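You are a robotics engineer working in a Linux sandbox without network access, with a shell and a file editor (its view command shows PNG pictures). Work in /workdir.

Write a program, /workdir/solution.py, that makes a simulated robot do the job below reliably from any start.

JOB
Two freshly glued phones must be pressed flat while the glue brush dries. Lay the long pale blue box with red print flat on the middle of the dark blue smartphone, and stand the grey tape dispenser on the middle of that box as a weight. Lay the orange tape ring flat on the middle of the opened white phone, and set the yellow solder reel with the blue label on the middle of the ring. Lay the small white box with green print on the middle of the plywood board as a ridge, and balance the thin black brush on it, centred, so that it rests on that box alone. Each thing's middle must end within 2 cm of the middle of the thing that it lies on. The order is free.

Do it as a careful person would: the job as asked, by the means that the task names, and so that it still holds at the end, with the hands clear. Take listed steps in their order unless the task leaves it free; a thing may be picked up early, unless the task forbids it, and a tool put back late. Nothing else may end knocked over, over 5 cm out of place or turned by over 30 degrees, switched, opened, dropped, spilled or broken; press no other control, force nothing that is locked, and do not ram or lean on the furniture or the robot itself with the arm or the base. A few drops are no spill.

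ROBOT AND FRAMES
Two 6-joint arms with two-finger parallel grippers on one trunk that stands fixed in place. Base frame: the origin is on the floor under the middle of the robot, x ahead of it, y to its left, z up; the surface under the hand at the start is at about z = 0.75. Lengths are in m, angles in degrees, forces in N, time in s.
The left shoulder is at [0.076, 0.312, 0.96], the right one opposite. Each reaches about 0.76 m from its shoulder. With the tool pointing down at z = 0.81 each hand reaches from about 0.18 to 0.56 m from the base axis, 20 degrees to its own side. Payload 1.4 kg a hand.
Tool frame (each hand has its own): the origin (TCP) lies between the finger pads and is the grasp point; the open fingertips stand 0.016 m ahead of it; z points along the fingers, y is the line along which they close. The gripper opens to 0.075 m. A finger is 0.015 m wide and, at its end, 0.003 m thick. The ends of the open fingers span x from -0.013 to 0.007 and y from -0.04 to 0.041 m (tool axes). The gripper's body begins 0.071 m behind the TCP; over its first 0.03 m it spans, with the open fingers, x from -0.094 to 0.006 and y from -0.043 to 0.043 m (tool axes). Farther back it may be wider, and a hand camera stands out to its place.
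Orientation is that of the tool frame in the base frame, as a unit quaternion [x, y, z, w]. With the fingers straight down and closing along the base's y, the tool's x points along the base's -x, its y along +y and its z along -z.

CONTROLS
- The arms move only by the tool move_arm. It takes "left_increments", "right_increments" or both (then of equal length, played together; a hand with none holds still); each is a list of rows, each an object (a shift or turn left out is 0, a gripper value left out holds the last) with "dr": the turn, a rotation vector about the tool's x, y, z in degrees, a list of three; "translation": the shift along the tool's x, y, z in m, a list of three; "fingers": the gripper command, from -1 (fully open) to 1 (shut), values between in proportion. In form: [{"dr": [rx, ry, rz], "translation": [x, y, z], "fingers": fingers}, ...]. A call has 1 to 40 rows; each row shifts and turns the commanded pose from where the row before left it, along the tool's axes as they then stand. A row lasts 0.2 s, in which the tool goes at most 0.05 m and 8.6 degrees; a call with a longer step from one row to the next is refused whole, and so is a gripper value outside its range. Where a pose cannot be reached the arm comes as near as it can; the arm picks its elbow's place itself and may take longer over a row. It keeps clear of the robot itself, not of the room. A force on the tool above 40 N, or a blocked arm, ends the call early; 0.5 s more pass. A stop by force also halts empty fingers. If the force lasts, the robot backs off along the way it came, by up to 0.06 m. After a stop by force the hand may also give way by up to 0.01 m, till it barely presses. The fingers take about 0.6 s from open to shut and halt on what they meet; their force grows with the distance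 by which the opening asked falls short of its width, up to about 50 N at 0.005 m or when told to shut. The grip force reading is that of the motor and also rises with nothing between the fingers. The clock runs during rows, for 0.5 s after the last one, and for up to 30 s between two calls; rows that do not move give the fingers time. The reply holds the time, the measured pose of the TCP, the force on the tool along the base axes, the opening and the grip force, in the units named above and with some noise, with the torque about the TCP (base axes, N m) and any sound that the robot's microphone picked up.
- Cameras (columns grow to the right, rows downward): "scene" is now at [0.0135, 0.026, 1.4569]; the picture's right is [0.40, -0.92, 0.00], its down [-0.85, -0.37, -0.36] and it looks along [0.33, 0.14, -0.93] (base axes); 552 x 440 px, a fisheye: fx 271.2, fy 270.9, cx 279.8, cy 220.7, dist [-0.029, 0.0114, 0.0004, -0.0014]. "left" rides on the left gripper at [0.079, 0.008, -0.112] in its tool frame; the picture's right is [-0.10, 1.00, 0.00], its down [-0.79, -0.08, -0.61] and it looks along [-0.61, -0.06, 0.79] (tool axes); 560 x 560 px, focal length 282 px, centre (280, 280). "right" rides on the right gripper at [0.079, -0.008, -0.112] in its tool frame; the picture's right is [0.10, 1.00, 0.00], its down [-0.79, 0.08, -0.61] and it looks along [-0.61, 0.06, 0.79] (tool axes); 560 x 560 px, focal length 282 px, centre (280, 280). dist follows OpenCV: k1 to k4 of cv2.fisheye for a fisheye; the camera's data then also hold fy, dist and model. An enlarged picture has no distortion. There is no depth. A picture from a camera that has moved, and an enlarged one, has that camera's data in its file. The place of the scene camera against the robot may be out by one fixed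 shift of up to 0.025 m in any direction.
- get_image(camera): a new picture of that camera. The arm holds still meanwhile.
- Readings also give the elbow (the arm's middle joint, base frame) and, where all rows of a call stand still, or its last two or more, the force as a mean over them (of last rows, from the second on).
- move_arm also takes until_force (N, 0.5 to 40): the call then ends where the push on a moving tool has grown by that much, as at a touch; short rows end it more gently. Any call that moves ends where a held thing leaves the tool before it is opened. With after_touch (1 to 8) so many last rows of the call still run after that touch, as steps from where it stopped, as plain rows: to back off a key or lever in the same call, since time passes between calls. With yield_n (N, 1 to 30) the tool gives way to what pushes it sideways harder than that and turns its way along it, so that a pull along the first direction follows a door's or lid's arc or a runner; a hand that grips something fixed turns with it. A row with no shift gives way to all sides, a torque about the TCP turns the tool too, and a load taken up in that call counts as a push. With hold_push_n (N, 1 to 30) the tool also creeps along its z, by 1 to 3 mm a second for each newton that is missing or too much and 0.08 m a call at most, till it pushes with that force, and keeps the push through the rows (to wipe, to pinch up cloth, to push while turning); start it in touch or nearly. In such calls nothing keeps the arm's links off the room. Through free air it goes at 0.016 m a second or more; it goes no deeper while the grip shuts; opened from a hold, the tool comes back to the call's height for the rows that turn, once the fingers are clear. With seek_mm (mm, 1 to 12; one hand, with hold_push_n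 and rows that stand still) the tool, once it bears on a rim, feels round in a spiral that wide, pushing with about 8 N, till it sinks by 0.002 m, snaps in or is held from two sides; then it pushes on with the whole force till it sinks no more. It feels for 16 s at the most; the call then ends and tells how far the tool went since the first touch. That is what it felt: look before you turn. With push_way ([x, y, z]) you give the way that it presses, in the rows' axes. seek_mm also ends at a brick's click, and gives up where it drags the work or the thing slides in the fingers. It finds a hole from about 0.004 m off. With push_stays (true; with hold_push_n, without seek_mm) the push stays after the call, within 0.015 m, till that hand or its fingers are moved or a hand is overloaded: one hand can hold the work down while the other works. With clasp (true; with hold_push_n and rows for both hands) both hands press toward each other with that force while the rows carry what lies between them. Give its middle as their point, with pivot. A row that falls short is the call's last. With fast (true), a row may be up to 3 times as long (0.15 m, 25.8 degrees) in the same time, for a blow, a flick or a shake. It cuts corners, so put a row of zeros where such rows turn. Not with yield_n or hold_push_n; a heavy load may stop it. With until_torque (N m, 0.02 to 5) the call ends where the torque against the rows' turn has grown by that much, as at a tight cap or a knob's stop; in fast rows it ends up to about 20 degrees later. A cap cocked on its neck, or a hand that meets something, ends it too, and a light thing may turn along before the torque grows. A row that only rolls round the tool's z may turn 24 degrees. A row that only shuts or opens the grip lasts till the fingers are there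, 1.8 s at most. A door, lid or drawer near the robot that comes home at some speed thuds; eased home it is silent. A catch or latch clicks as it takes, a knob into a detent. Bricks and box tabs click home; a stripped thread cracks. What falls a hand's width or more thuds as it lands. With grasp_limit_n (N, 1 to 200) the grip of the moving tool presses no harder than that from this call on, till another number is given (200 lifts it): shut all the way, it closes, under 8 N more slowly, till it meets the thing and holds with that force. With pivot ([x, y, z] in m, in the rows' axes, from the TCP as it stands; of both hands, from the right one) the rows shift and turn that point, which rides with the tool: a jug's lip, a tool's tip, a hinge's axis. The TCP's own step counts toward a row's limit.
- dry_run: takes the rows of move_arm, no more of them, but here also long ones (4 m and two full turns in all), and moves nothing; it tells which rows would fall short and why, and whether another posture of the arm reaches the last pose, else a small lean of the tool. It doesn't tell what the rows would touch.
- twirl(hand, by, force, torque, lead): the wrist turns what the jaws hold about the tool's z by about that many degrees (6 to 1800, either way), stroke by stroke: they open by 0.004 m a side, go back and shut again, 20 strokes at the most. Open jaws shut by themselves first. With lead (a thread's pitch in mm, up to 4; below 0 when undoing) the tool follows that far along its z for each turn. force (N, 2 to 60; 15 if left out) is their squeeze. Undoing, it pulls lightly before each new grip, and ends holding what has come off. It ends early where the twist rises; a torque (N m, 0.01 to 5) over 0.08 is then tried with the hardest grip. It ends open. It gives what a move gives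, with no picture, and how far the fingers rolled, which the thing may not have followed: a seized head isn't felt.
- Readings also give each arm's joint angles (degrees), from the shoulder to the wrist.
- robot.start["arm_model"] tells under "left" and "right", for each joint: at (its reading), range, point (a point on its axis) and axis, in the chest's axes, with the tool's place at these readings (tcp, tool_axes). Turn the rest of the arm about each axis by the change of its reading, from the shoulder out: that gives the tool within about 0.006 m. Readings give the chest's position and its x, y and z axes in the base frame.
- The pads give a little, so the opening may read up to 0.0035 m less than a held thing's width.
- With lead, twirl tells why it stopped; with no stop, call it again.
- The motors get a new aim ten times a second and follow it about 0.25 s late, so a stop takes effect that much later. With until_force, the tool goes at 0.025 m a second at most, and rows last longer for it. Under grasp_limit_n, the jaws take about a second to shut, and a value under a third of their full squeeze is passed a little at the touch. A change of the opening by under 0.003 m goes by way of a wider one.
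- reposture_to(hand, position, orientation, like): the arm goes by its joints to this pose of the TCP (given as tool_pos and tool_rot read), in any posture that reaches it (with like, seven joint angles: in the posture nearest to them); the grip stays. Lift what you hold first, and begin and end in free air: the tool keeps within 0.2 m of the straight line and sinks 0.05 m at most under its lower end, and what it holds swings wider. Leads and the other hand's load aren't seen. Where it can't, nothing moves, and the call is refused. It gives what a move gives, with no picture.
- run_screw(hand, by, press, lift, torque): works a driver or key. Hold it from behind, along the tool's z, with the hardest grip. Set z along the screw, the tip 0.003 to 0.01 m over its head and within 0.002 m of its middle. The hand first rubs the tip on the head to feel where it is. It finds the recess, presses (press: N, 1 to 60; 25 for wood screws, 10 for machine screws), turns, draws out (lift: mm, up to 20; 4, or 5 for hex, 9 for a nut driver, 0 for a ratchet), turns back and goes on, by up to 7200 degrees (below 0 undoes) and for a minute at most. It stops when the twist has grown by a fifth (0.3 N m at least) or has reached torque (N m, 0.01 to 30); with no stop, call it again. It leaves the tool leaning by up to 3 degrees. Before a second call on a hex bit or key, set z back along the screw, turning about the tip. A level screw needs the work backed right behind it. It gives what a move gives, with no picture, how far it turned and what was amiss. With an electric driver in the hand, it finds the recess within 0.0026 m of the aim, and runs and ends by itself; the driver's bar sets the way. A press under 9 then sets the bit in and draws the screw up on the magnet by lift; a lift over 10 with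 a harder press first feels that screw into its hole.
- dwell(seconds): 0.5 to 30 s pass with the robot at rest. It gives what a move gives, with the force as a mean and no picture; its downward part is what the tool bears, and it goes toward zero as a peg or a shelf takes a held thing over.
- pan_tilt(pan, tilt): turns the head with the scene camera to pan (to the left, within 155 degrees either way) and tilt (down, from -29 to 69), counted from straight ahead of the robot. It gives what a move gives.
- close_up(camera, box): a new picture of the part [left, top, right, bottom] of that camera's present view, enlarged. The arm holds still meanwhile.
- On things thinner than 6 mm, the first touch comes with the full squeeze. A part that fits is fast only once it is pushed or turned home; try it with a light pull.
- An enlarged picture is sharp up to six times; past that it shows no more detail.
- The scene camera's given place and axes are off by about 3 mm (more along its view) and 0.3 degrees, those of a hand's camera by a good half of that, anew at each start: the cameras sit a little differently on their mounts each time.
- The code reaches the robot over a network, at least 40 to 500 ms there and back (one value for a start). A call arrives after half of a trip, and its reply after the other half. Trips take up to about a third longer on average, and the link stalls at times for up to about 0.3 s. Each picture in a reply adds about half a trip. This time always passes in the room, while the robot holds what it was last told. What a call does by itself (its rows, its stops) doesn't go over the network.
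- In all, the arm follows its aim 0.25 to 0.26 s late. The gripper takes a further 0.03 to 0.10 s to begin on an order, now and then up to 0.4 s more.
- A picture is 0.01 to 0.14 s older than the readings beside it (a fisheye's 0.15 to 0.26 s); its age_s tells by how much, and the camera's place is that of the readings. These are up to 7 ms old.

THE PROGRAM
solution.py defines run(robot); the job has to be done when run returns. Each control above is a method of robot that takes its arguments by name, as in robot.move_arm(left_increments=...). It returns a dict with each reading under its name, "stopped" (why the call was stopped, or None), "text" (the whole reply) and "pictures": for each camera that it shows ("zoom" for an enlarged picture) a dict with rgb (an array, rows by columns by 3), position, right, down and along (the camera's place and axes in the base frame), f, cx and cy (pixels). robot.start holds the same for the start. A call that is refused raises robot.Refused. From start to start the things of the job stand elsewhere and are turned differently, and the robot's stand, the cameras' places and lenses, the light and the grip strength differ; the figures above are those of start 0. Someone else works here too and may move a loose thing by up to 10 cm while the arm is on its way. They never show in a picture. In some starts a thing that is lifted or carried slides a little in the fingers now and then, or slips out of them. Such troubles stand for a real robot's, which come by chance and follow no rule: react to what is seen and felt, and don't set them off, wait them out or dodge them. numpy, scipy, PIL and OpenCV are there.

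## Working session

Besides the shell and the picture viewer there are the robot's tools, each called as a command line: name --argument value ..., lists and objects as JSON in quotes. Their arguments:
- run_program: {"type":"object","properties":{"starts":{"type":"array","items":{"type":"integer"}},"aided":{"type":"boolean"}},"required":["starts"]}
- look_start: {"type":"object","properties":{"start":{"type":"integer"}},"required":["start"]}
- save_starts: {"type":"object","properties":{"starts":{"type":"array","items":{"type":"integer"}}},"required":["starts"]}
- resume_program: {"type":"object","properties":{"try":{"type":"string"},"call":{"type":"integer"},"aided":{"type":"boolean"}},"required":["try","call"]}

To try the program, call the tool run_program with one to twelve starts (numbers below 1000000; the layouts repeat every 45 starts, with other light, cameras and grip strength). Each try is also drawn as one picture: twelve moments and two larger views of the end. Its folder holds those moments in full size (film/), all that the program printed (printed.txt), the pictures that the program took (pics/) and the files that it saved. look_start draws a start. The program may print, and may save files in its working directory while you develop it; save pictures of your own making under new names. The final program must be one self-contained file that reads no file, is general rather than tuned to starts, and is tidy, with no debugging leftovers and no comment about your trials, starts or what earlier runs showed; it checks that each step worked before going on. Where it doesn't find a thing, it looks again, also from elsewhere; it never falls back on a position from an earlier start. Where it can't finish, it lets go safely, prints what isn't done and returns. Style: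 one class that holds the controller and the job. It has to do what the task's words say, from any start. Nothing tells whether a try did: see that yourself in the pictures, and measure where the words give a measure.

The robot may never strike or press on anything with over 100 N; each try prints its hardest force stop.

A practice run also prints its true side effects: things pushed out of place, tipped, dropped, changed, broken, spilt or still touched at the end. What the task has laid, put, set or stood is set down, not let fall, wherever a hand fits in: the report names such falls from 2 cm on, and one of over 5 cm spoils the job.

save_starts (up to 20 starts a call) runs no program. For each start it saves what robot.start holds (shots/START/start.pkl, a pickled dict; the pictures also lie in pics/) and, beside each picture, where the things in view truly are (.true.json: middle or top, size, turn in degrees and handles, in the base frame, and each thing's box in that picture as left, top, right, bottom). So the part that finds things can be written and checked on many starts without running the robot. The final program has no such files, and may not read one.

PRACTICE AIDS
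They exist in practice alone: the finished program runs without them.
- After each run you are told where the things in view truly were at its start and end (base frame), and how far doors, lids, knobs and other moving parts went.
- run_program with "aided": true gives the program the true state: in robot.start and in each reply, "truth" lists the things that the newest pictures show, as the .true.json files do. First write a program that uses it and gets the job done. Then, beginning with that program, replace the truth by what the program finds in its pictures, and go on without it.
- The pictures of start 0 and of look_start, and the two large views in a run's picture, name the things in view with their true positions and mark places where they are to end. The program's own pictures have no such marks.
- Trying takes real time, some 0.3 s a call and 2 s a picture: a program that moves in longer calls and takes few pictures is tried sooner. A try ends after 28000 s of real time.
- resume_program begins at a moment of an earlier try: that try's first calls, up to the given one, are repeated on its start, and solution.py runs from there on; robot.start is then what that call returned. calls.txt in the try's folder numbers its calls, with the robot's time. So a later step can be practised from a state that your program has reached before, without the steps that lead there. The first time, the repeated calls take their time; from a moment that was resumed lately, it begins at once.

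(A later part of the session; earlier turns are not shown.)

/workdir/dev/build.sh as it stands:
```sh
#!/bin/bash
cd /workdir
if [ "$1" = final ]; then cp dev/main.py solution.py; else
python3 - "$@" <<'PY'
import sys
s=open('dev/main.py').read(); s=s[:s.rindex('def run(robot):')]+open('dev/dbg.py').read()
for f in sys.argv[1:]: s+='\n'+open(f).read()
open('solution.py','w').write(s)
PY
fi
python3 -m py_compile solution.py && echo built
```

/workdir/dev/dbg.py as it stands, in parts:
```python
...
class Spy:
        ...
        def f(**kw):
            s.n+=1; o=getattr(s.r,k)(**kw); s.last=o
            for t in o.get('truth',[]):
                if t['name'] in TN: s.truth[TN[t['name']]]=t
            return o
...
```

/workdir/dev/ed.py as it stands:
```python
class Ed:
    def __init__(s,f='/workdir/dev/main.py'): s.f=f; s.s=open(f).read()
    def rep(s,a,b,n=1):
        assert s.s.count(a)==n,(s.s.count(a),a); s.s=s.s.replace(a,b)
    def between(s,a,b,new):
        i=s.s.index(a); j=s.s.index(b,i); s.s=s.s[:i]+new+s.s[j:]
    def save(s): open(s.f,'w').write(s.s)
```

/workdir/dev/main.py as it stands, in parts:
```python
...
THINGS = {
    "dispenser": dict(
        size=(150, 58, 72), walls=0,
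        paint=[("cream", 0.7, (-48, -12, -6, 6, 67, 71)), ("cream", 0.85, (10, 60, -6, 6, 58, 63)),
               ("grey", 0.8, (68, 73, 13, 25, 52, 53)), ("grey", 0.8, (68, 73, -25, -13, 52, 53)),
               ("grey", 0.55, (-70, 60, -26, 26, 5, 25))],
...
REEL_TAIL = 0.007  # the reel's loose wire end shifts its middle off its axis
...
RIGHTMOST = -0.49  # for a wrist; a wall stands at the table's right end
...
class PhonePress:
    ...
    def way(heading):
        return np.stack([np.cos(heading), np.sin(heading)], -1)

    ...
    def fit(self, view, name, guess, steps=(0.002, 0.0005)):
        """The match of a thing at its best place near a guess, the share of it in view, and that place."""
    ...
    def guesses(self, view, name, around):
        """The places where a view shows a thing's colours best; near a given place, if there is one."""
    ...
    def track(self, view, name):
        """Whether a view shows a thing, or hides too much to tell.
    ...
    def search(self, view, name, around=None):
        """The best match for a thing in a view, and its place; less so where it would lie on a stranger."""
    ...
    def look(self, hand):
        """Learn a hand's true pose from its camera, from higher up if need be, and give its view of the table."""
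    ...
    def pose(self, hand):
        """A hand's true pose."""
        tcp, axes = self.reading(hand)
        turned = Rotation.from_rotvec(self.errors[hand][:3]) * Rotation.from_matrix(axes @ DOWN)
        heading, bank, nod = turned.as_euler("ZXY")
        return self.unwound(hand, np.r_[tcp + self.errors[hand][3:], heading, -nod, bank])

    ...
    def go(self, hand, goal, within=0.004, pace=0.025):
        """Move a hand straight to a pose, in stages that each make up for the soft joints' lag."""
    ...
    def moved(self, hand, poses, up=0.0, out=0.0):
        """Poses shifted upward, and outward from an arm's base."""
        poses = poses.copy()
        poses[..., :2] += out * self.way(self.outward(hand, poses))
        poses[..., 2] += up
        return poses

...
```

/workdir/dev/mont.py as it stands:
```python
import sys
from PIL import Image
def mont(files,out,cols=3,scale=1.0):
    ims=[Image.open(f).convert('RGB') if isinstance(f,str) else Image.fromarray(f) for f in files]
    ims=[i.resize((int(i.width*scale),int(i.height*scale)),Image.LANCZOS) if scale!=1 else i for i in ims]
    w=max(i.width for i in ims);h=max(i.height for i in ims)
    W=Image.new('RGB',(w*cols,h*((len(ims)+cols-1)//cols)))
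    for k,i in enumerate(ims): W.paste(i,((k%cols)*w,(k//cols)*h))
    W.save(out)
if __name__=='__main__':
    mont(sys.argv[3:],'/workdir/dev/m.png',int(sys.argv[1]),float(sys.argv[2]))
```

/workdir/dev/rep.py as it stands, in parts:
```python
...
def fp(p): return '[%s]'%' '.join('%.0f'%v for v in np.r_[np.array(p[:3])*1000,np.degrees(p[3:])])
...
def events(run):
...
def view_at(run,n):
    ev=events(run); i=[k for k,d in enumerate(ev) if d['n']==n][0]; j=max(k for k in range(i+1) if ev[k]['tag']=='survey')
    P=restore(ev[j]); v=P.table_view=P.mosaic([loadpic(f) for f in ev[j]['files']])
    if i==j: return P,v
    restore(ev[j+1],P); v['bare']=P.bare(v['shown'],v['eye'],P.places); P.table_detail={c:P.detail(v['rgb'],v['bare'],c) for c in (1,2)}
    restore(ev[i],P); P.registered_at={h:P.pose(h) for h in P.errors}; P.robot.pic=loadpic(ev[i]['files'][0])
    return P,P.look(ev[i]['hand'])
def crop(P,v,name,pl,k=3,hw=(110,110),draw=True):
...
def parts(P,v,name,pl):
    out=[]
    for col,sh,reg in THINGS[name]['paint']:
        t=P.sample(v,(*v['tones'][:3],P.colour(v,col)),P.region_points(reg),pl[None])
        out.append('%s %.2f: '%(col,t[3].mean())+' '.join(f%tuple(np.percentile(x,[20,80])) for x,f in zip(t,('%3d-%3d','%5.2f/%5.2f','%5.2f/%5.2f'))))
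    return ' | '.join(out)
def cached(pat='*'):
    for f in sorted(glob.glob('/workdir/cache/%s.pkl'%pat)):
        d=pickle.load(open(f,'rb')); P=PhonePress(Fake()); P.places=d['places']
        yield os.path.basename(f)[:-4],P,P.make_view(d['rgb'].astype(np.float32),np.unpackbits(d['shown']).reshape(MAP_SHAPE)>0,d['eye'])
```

```bash
cd /workdir && cat dev/t6.py dev/t7.py; ls cache | tr '\n' ' '; grep -h "track brush" runs/01[49]*/dbg.txt | cut -c10-200 | awk '{print}' | grep -v "False" | sort -u | head -40
```

```text
# finder margins on cached head views
from rep import *
name=sys.argv[1]
for tag,P,v in cached(sys.argv[2] if len(sys.argv)>2 else '*'):
    old=P.places.pop(name,None)
    fits=sorted([P.fit(v,name,g)+(i,) for i,g in enumerate(P.guesses(v,name,None))],key=lambda f:-f[0]*(f[1]>.35))
    b=fits[0]; o=[f for f in fits if np.linalg.norm((f[2]-b[2])[:2])>0.07]
    print(tag[4:],'%.2f'%b[0],'r%d'%b[3],fp(b[2]-old),'|','%.2f'%o[0][0] if o else None)
# replay hand looks: registration + stay/score of the tracked things
from rep import *
for run in sys.argv[1:]:
    ev=events(run); log=open(glob.glob('/workdir/runs/'+run)[0]+'/dbg.txt').read().splitlines(); last=None
    for d in ev:
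        if d['tag']!='look': continue
        names=[l.split('track ')[1].split(' True')[0].split(' False')[0] for l in log if l.split()[0]==str(d['n']) and ' track ' in l]
        P,v=view_at(run,d['n'])
        for n in names:
            pl=P.places[n]; st,seen,_=P.fit(v,n,pl,(0.0005,)); sc,_,p=P.fit(v,n,pl); ok=P.track(v,n)
            print(d['n'],n,'stay %.2f best %.2f seen %.2f'%(st,sc,seen),fp(p-pl),ok,'MOVED '+fp(P.places[n]-pl) if P.places[n] is not pl else '',flush=True)
007_start0_000.pkl 007_start13_000.pkl 007_start4_000.pkl 007_start8_000.pkl 008_start101_000.pkl 008_start102_000.pkl 008_start106_000.pkl 008_start111_000.pkl 008_start118_000.pkl 008_start120_000.pkl 008_start126_000.pkl 008_start129_000.pkl 008_start130_000.pkl 008_start131_000.pkl 008_start92_000.pkl 008_start96_000.pkl 010_start4_012.pkl 010_start4_223.pkl 011_start136_010.pkl 011_start136_306.pkl 011_start137_011.pkl 011_start137_293.pkl 011_start138_012.pkl 011_start138_333.pkl 011_start140_012.pkl 011_start140_242.pkl 011_start142_012.pkl 011_start142_299.pkl 011_start144_012.pkl 011_start144_436.pkl     track brush True stay 0.26 seen 0.76 best 0.34 [-10 5 0 -5] MOVED [-111 83 9 3] search 1.31 0.58 [-111 83 9 3] (4 -0)
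    track brush True stay 0.26 seen 0.78 best 0.33 [-10 4 0 -4] MOVED [-112 82 9 3] search 1.31 0.57 [-112 82 9 3] (5 -1)
    track brush True stay 0.32 seen 0.71 best 0.35 [-4 -2 0 -5] MOVED [-105 77 9 2] search 1.31 0.58 [-105 77 9 2] (4 0)
    track brush True stay 0.33 seen 0.70 best 0.35 [-5 1 0 -4] MOVED [-103 77 9 3] search 1.31 0.58 [-103 77 9 3] (5 -0)
    track brush True stay 0.37 seen 0.46 best 0.77 [8 7 0 8] MOVED [-88 63 39 -1] search 1.39 0.40 [-88 63 39 -1] (13 -9)
    track brush True stay 0.39 seen 0.40 best 0.88 [2 8 0 7] MOVED [-86 62 39 -2] search 1.48 0.43 [-86 62 39 -2] (13 -9)
    track brush True stay 0.42 seen 0.41 best 0.77 [7 3 0 8] MOVED [-86 61 39 -1] search 1.48 0.43 [-86 61 39 -1] (13 -9)
    track brush True stay 0.42 seen 0.68 best 0.98 [8 -10 0 -8] MOVED [52 -42 30 -192] search 1.42 0.47 [52 -42 30 -192] (44 -29)
    track brush True stay 0.48 seen 0.40 best 0.88 [7 3 0 8] MOVED [-85 60 39 -2] search 1.50 0.46 [-85 60 39 -2] (15 -10)
    track brush True stay 0.50 seen 0.69 best 1.03 [6 -10 0 -8] MOVED [54 -45 30 -193] search 1.43 0.43 [54 -45 30 -193] (46 -32)
    track brush True stay 0.71 seen 0.46 best 1.17 [6 7 0 -1] MOVED [44 -4 0 -5] search 1.49 0.38 [44 -4 0 -5] (290 -279)
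    track brush True stay 0.72 seen 1.00 best 1.61 [-1 -7 0 1] MOVED [-1 -7 0 1]  (-0 -1)
    track brush True stay 0.93 seen 0.72 best 1.18 [10 -3 0 3] MOVED [21 -10 0 3] search 1.31 0.58 [21 -10 0 3] (5 -0)
    track brush True stay 0.93 seen 1.00 best 1.05 [2 1 0 3]  search 1.03 0.56 [-109 -87 0 15] (90 58)
    track brush True stay 0.94 seen 0.96 best 1.08 [2 7 0 3]  search 0.96 0.72 [-114 -69 0 192] (90 58)
    track brush True stay 0.95 seen 1.00 best 1.06 [2 1 0 3]  search 1.01 0.48 [-106 -101 0 22] (90 58)
    track brush True stay 0.95 seen 1.00 best 1.07 [2 -3 0 3]  search 1.00 0.44 [-103 -106 0 24] (90 58)
    track brush True stay 0.96 seen 0.71 best 1.19 [10 -3 0 3] MOVED [20 -9 0 3] search 1.30 0.58 [20 -9 0 3] (5 -0)
    track brush True stay 1.01 seen 0.67 best 1.02 [8 -6 0 -1] MOVED [128 -90 -9 -0] search 1.41 0.54 [128 -90 -9 -0] (116 -83)
    track brush True stay 1.01 seen 0.69 best 1.07 [9 -6 0 -1]  search 1.28 0.53 [21 -16 0 -2] (-16 9)
    track brush True stay 1.02 seen 0.66 best 1.14 [10 -8 0 -4] MOVED [119 -83 -9 -0] search 1.41 0.48 [119 -83 -9 -0] (107 -77)
    track brush True stay 1.07 seen 0.56 best 1.13 [-2 -4 0 -3] MOVED [104 -77 -9 -2] search 1.43 0.52 [104 -77 -9 -2] (109 -77)
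    track brush True stay 1.08 seen 1.00 best 1.16 [-6 4 0 1] MOVED [-26 16 -30 2] search 1.38 0.48 [-26 16 -30 2] (-12 6)
    track brush True stay 1.09 seen 0.56 best 1.14 [2 -5 0 -3] MOVED [112 -82 -9 -3] search 1.44 0.59 [112 -82 -9 -3] (117 -83)
    track brush True stay 1.10 seen 1.00 best 1.21 [-10 7 0 0] MOVED [-26 16 -30 1] search 1.38 0.49 [-26 16 -30 1] (-13 7)
    track brush True stay 1.11 seen 1.00 best 1.15 [-5 3 0 0] MOVED [-29 18 -30 0] search 1.37 0.49 [-29 18 -30 0] (-16 9)
    track brush True stay 1.12 seen 1.00 best 1.21 [-10 7 0 -1] MOVED [-29 18 -30 -1] search 1.38 0.48 [-29 18 -30 -1] (-15 9)
    track brush True stay 1.13 seen 0.56 best 1.16 [-2 -3 0 -2] MOVED [97 -72 -9 -1] search 1.46 0.51 [97 -72 -9 -1] (102 -73)
    track brush True stay 1.13 seen 0.56 best 1.16 [-3 -2 0 -3] MOVED [94 -70 -9 -2] search 1.48 0.50 [94 -70 -9 -2] (99 -71)
    track brush True stay 1.17 seen 0.56 best 1.19 [-2 -3 0 -2] MOVED [95 -70 -9 -2] search 1.46 0.50 [95 -70 -9 -2] (99 -70)
    track brush True stay 1.17 seen 0.56 best 1.20 [-2 -3 0 -3] MOVED [94 -70 -9 -2] search 1.47 0.50 [94 -70 -9 -2] (99 -70)
    track brush True stay 1.20 seen 0.52 best 1.28 [-4 -2 0 -3]  search 1.31 0.52 [-21 10 0 -3] (5 -0)
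    track brush True stay 1.23 seen 0.51 best 1.27 [-8 1 0 -3]  search 1.32 0.52 [-20 10 0 -3] (5 -1)
    track brush True stay 1.23 seen 0.63 best 1.25 [-0 0 0 2]  search 1.19 0.54 [-82 -58 0 244] (90 58)
    track brush True stay 1.26 seen 1.00 best 1.58 [0 -5 0 0] MOVED [0 -5 0 0]  (-1 -0)
    track brush True stay 1.27 seen 0.57 best 1.29 [0 -4 0 -2]  search 1.31 0.56 [-13 5 0 -2] (5 -0)
    track brush True stay 1.27 seen 0.57 best 1.32 [1 -4 0 -2]  search 1.32 0.55 [0 -4 0 -2] (4 -0)
    track brush True stay 1.28 seen 0.57 best 1.31 [-2 -3 0 -3]  search 1.38 0.54 [-13 5 0 -2] (4 0)
    track brush True stay 1.32 seen 0.57 best 1.34 [-3 -2 0 -2]  search 1.40 0.54 [-13 5 0 -2] (5 -0)
    track brush True stay 1.41 seen 1.00 best 1.41 [1 0 0 -1]  search 1.42 1.00 [0 0 0 -1] (2 -1)
```

```bash
cd /workdir/dev && cp main.py main_v3.py && python3 - <<'E'
from ed import Ed
e=Ed()
e.rep('''# A thing's best yaw on its support, in degrees, and how much that matters.
TURNS = {"brush": (90, 1), "blue box": (0, 0.6), "dispenser": (0, 1)}''','''# How much it matters that a thing lies along its support.
ALONG = {"brush": 3, "blue box": 0.6, "dispenser": 1}''')
e.rep('"brush": 9, "blue box": 9, "dispenser": 13}','"brush": 12, "blue box": 9, "dispenser": 13}')
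e.rep('''REEL_TAIL = 0.007  # the reel's loose wire end shifts its middle off its axis
''','''REEL_TAIL = 0.01  # the reel's loose wire end shifts its middle off its axis
BRUSH_SHIFT = 0.008  # toward its handle where it lies across the ridge, since its head is the heavy end
''')
e.rep('''        if name == "reel":
            places[:, :2] -= REEL_TAIL * self.way(places[:, 3])
        best, weight = TURNS.get(name, (0, 0))
        return places, weight * np.abs(np.sin(turns - np.radians(best)))
''','''        across = np.abs(np.sin(turns))
        shift = {"reel": -REEL_TAIL, "brush": BRUSH_SHIFT * across[:, None]}.get(name, 0)
        places[:, :2] += shift * self.way(places[:, 3])
        return places, ALONG.get(name, 0) * across
''')
e.rep('''        self.places[name][2] = level
        self.held = None
''','''        if not grip["tips"][0]:  # fingertips that bear on the support would drag it as they open
            self.go(hand, self.moved(hand, self.pose(hand), 0.003), 0.0015)
        self.places[name][2] = level
        self.held = None
''')
e.rep('''        if around is not None:
            best[np''','''        best[spots[..., 1] < RIGHTMOST - 0.02] = 0
        if around is not None:
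            best[np''')
e.rep('''"""The best match for a thing in a view, and its place; less so where it would lie on a stranger."""''','''"""The best match for a thing in a view, and its place; less so where it is part hidden or on a stranger."""''')
e.rep("found.append((score * (seen > 0.35) - 0.15 * astray, place))","found.append((score * (seen > 0.35) - 0.5 * max(0.9 - seen, 0) - 0.15 * astray, place))")
e.rep('''        return scores[best], seen[best], guess
''','''        doubts = sum(np.linalg.norm((guess - place)[:2]) < 0.03 for place in self.doubted[name])
        return scores[best] - 0.1 * doubts * (view is self.table_view), seen[best], guess
''')
e.rep('''        self.homes = {}
''','''        self.homes = {}
        self.doubted = {name: [] for name in THINGS}
''')
e.rep('''        if not self.track(self.look(hand), name):
''','''        if not self.track(self.look(hand), name):
            self.doubted[name].append(self.places[name])
''')
e.save()
E
cat > t9.py <<'E'
from rep import *
for run in ('019_start151','019_start163','019_start173','019_start174','019_start175','019_start188'):
    P,v=view_at(run,events(run)[0]['n'])
    ev=[d for d in events(run) if d['tag']=='survey']; P.places=ev[1]['places']; P.places.pop('brush',None); T=ev[0]['truth']['brush']['centre']
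    fits=sorted([P.fit(v,'brush',g)+(i,) for i,g in enumerate(P.guesses(v,'brush',None))],key=lambda f:-f[0]*(f[1]>.35))
    print(run,T,[('%.2f %.2f'%f[:2],fp(f[2])) for f in fits[:4]]); print('   ',parts(P,v,'brush',fits[0][2]))
E
python3 t9.py; python3 t6.py brush '*_0[01]?'
```

```text
019_start151 [0.327, -0.288, 0.758] [('1.32 1.00', '[329 -298 750 -1]'), ('1.22 1.00', '[334 -298 750 0]'), ('1.19 1.00', '[324 -298 750 -1]'), ('0.85 1.00', '[612 350 750 331]')]
    black 0.75:  49- 51 -0.00/ 0.01 -0.01/ 0.00 | black 0.99:  52- 53 -0.00/ 0.00 -0.01/-0.00 | bristles 0.72:  57-155  0.03/ 0.06  0.04/ 0.10 | not black 1.00:  71-106  0.18/ 0.28 -0.00/ 0.06 | not black 1.00:  65- 99  0.18/ 0.27  0.01/ 0.07
019_start163 [0.435, -0.376, 0.758] [('1.46 1.00', '[432 -376 750 0]'), ('1.35 1.00', '[440 -375 750 0]'), ('1.32 1.00', '[429 -375 750 -1]'), ('0.85 1.00', '[613 262 750 332]')]
    black 0.96:  49- 51  0.00/ 0.01 -0.01/-0.01 | black 0.99:  51- 52  0.00/ 0.01 -0.01/-0.01 | bristles 0.89:  84-175  0.03/ 0.06  0.04/ 0.07 | not black 1.00:  72-123  0.06/ 0.30 -0.01/ 0.07 | not black 1.00:  68-115  0.06/ 0.29 -0.01/ 0.07
019_start173 [0.429, -0.412, 0.758] [('1.48 1.00', '[422 -415 750 -1]'), ('1.40 1.00', '[424 -415 750 -1]'), ('1.34 1.00', '[414 -414 750 360]'), ('0.80 1.00', '[538 267 822 179]')]
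    black 0.96:  51- 53 -0.02/-0.01 -0.01/ 0.00 | black 0.99:  52- 54 -0.02/-0.02 -0.00/ 0.00 | bristles 0.91:  98-170  0.00/ 0.02  0.04/ 0.06 | not black 1.00:  90-115  0.17/ 0.28  0.02/ 0.08 | not black 1.00:  62-107  0.17/ 0.18  0.00/ 0.08
019_start174 [0.478, -0.304, 0.758] [('1.52 1.00', '[480 -310 750 1]'), ('1.49 1.00', '[476 -310 750 1]'), ('1.40 1.00', '[488 -310 750 1]'), ('0.93 0.73', '[167 493 750 283]')]
    black 1.00:  51- 52 -0.02/-0.01 -0.01/ 0.00 | black 0.99:  50- 52 -0.02/-0.01 -0.01/ 0.00 | bristles 0.95: 108-181  0.01/ 0.03  0.05/ 0.07 | not black 1.00:  70-101  0.16/ 0.27 -0.01/ 0.07 | not black 1.00:  77-104  0.16/ 0.27 -0.01/ 0.07
019_start175 [0.474, -0.349, 0.758] [('1.57 1.00', '[483 -357 750 -1]'), ('1.49 1.00', '[479 -357 750 0]'), ('1.43 1.00', '[490 -357 750 -1]'), ('0.83 0.79', '[179 501 750 278]')]
    black 0.91:  49- 50 -0.02/-0.01 -0.01/-0.00 | black 0.99:  50- 52 -0.02/-0.01 -0.01/-0.00 | bristles 0.95:  85-170  0.01/ 0.03  0.05/ 0.08 | not black 1.00:  82-107  0.16/ 0.27 -0.01/ 0.07 | not black 1.00:  81-106  0.16/ 0.27 -0.01/ 0.07
019_start188 [0.542, -0.4, 0.758] [('1.50 1.00', '[526 -398 750 0]'), ('1.39 1.00', '[522 -398 750 -1]'), ('1.36 1.00', '[532 -398 750 -1]'), ('0.99 1.00', '[568 -399 750 180]')]
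    black 0.91:  48- 49 -0.01/ 0.00 -0.01/ 0.00 | black 0.98:  49- 50 -0.01/-0.00 -0.01/ 0.00 | bristles 0.89:  91-174  0.02/ 0.05  0.05/ 0.08 | not black 1.00:  76-121  0.04/ 0.28 -0.01/ 0.08 | not black 1.00:  62-122  0.05/ 0.28 -0.00/ 0.07
start0_000 1.49 r0 [-1 -1 0 1] | 0.89
start13_000 1.46 r0 [-4 0 0 0] | 1.08
start4_000 1.52 r0 [-125 -244 -7 -270] | 0.90
start8_000 1.53 r0 [-0 -0 0 0] | 0.94
start101_000 1.50 r0 [-7 0 0 0] | 0.93
start102_000 1.49 r0 [-4 -0 0 0] | 1.07
start106_000 1.48 r0 [-6 1 0 -1] | 0.86
start111_000 1.41 r0 [-3 -0 0 1] | 0.81
start118_000 1.46 r0 [-4 -0 0 0] | 0.83
start120_000 1.57 r0 [-10 -0 0 -1] | 1.15
start126_000 1.47 r0 [0 0 0 0] | 0.94
start129_000 1.56 r0 [-8 -1 0 0] | 0.94
start130_000 1.53 r0 [-8 -1 0 1] | 0.84
start131_000 1.51 r0 [-1 -0 0 0] | 1.37
start92_000 1.56 r0 [-4 0 0 0] | 0.86
start96_000 1.49 r0 [-4 0 0 0] | 1.27
start4_012 1.52 r0 [-6 0 0 -1] | 1.05
start136_010 1.51 r0 [-8 0 0 0] | 1.02
start137_011 1.50 r0 [-4 0 0 1] | 1.02
start138_012 1.52 r0 [-6 0 0 1] | 0.83
start140_012 1.46 r0 [-5 -1 0 0] | 0.81
start142_012 1.48 r0 [-27 -213 -7 -270] | 0.96
start144_012 1.49 r0 [0 -1 0 1] | 0.83
```

```bash
cd /workdir/dev && cat > t9.py <<'E'
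from rep import *
ims=[]
for run,n in (('019_start151',0),('019_start163',0),('019_start173',0),('019_start163',120),('019_start163',125),('019_start173',164)):
    P,v=view_at(run,n or events(run)[0]['n'])
    if not n:
        ev=[d for d in events(run) if d['tag']=='survey']; P.places=ev[1]['places']; P.places.pop('brush',None); pl=P.search(v,'brush')[1]
    else: pl=P.fit(v,'brush',P.places['brush'])[2]
    ims+=[crop(P,v,'brush',pl,5,(95,22),0),crop(P,v,'brush',pl,5,(95,22),1)]
Image.fromarray(np.vstack([np.hstack(ims[:6]),np.hstack(ims[6:])])).resize((1056,1520)).save('m.png')
E
python3 t9.py
```

```text
(no output)
```

View /workdir/dev/m.png

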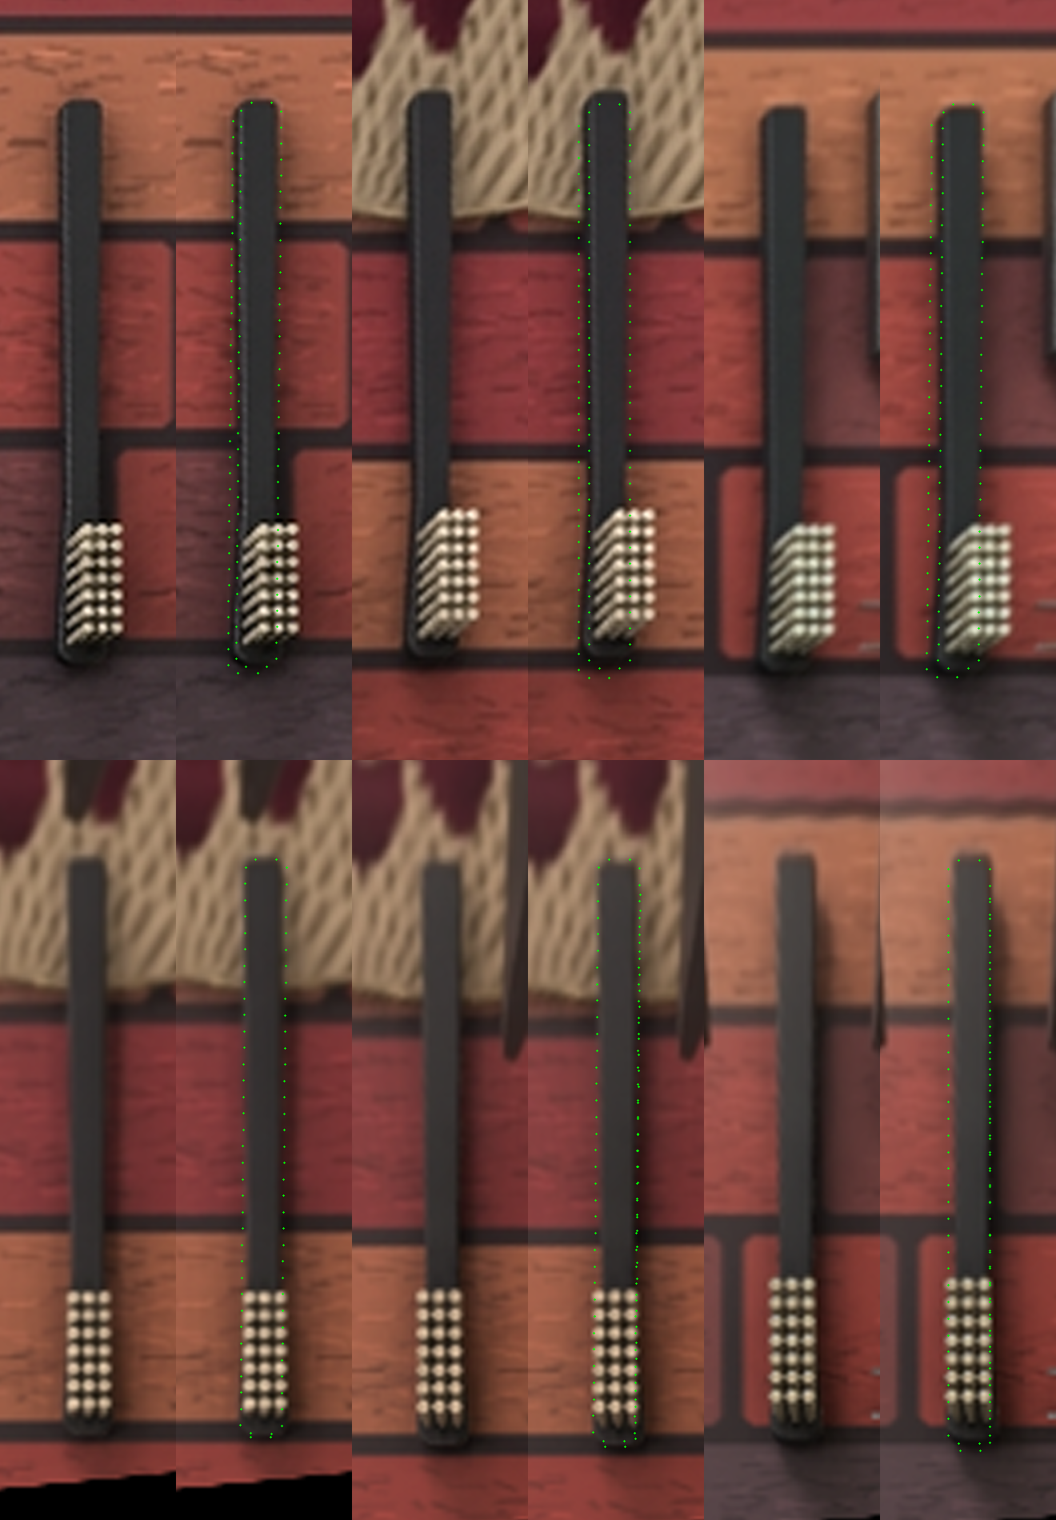

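```bash
cd /workdir/dev && cat > t9.py <<'E'
from rep import *
import copy
base=copy.deepcopy(THINGS['brush'])
def var(L,W,h,sb):
    return dict(base,size=(L,W,16),walls=h,paint=[("black",.85,(-22,20,-1.5,1.5,h,h)),("black",.9,(20,66,-1.5,1.5,h,h)),("bristles",sb,(-65,-38,-3,3,13,16))]+base['paint'][3:])
V=[base,var(138,9,5,.8),var(138,9,4,.8),var(138,8,4,.8),var(138,8.5,3,.8),var(137,8.5,4,.8),var(140,8.5,4,.8)]
def views():
    for tag,P,v in cached('011*_01?'):
        P.places.pop('brush',None); yield tag,P,v,P.search(v,'brush')[1]
    for run,n in (('019_start151',0),('019_start163',0),('019_start173',0),('019_start163',120),('019_start163',125),('019_start173',164),('019_start174',229)):
        P,v=view_at(run,n or events(run)[0]['n'])
        if not n:
            ev=[d for d in events(run) if d['tag']=='survey']; P.places=ev[1]['places']; P.places.pop('brush',None); pl=P.search(v,'brush')[1]
        else: pl=P.fit(v,'brush',P.places['brush'])[2]
        yield run+str(n),P,v,pl
for tag,P,v,pl in views():
    o=[]
    for m in V:
        THINGS['brush']=m; f=P.fit(v,'brush',pl); o.append('%.2f/%2.0f'%(f[0],(f[2]-pl)[0]*1000))
    THINGS['brush']=base; print(tag,*o)
E
python3 t9.py
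```

```text
011_start136_010 1.51/ 0 1.53/ 1 1.54/ 1 1.54/ 1 1.55/ 2 1.55/ 1 1.52/-1
011_start137_011 1.50/ 0 1.57/-1 1.58/-1 1.57/-1 1.59/-1 1.58/-1 1.59/ 1
011_start138_012 1.52/ 0 1.58/ 1 1.61/ 2 1.57/ 2 1.59/ 2 1.58/ 2 1.58/ 3
011_start140_012 1.46/ 0 1.51/-1 1.54/ 0 1.54/-1 1.54/ 1 1.54/-1 1.53/ 1
011_start142_012 1.48/ 0 1.54/ 2 1.57/ 2 1.56/ 2 1.59/ 2 1.56/ 2 1.56/ 0
011_start144_012 1.49/ 0 1.50/ 3 1.50/ 3 1.48/ 3 1.47/-1 1.49/ 3 1.48/ 1
019_start1510 1.32/ 0 1.45/-1 1.46/ 2 1.45/ 2 1.44/ 2 1.45/ 3 1.46/ 1
019_start1630 1.46/ 0 1.55/ 3 1.56/ 3 1.55/ 3 1.56/ 4 1.55/ 3 1.57/ 4
019_start1730 1.48/ 0 1.53/-1 1.55/-1 1.54/-1 1.55/-1 1.56/ 3 1.54/ 1
019_start163120 1.41/-2 1.50/-3 1.50/-3 1.51/-3 1.53/-2 1.52/-2 1.52/ 0
019_start163125 1.41/ 0 1.50/-2 1.49/-2 1.49/-2 1.50/ 0 1.50/-2 1.53/ 0
019_start173164 1.55/ 0 1.66/ 3 1.65/ 2 1.67/ 2 1.67/ 2 1.66/ 3 1.68/ 2
019_start174229 1.60/ 1 1.66/-1 1.67/ 0 1.67/-1 1.72/ 6 1.71/ 5 1.68/ 5
```

```bash
cd /workdir/dev && python3 - <<'E'
from ed import Ed
e=Ed()
e.rep('size=(140, 10, 16), walls=5,','size=(140, 8.5, 16), walls=4,')
e.rep('''[("black", 0.9, (-27, 20, -2, 2, 3, 5)), ("black", 0.9, (20, 67, -2, 2, 3, 5)),
               ("bristles", 0.9, (-66, -37, -3, 3, 12, 16)),''','''[("black", 0.85, (-22, 20, -1.5, 1.5, 4, 4)), ("black", 0.9, (20, 66, -1.5, 1.5, 4, 4)),
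               ("bristles", 0.8, (-65, -38, -3, 3, 13, 16)),''')
e.rep('name="brush", width=10,','name="brush", width=8,')
e.save()
E
timeout 550 python3 mock.py "[0,8,16,28,38,40,3,22]" | cut -c1-260; cd ..; dev/build.sh
```

```text
0 HOOK [745 93 775 -66 45 43]|rig l45 RIM31 3.9|rel r25 0.0|whx r15 0.3|brh r15 0.1|blx l25 0.6|dir l35 0.5 w0.5 
8 rig>SPOT l45 RIM23 2.1|rig r30 0.1|rel r35 0.2|whx r15 0.4|brh r15 0.1|blx l35 0.9|dir l40 0.4 w0.5 
16 rig l45 RIM23 2.2|rel r20 0.0|whx l15 0.1|brh r15 0.4|blx l15 0.6|dir l15 0.4 w0.5 
28 rig r35 0.2|rel r15 0.0|whx r15 0.4|brh r15 0.1|blx l15 0.4|dir l25 0.4 w0.5 
38 rig>SPOT l45 RIM13 1.5|rig r30 0.1|rel r35 0.2|whx r15 0.5|brh r15 0.1|blx l25 2.1|dir l35 0.2 w0.3 
40 rig r45 RIM9 1.3|rel r35 0.2|whx r15 0.4|brh r15 0.1|blx l35 0.8|dir l40 0.4 w0.5 
3 rig l45 0.5|rel r25 0.1|whx l25 0.2|brh r15 0.4|blx l25 0.6|dir l30 0.6 w0.2 
22 rig l45 0.5|rel r25 0.1|whx r15 0.3|brh r15 0.1|blx l25 0.6|dir l30 0.6 w0.5 
built
```

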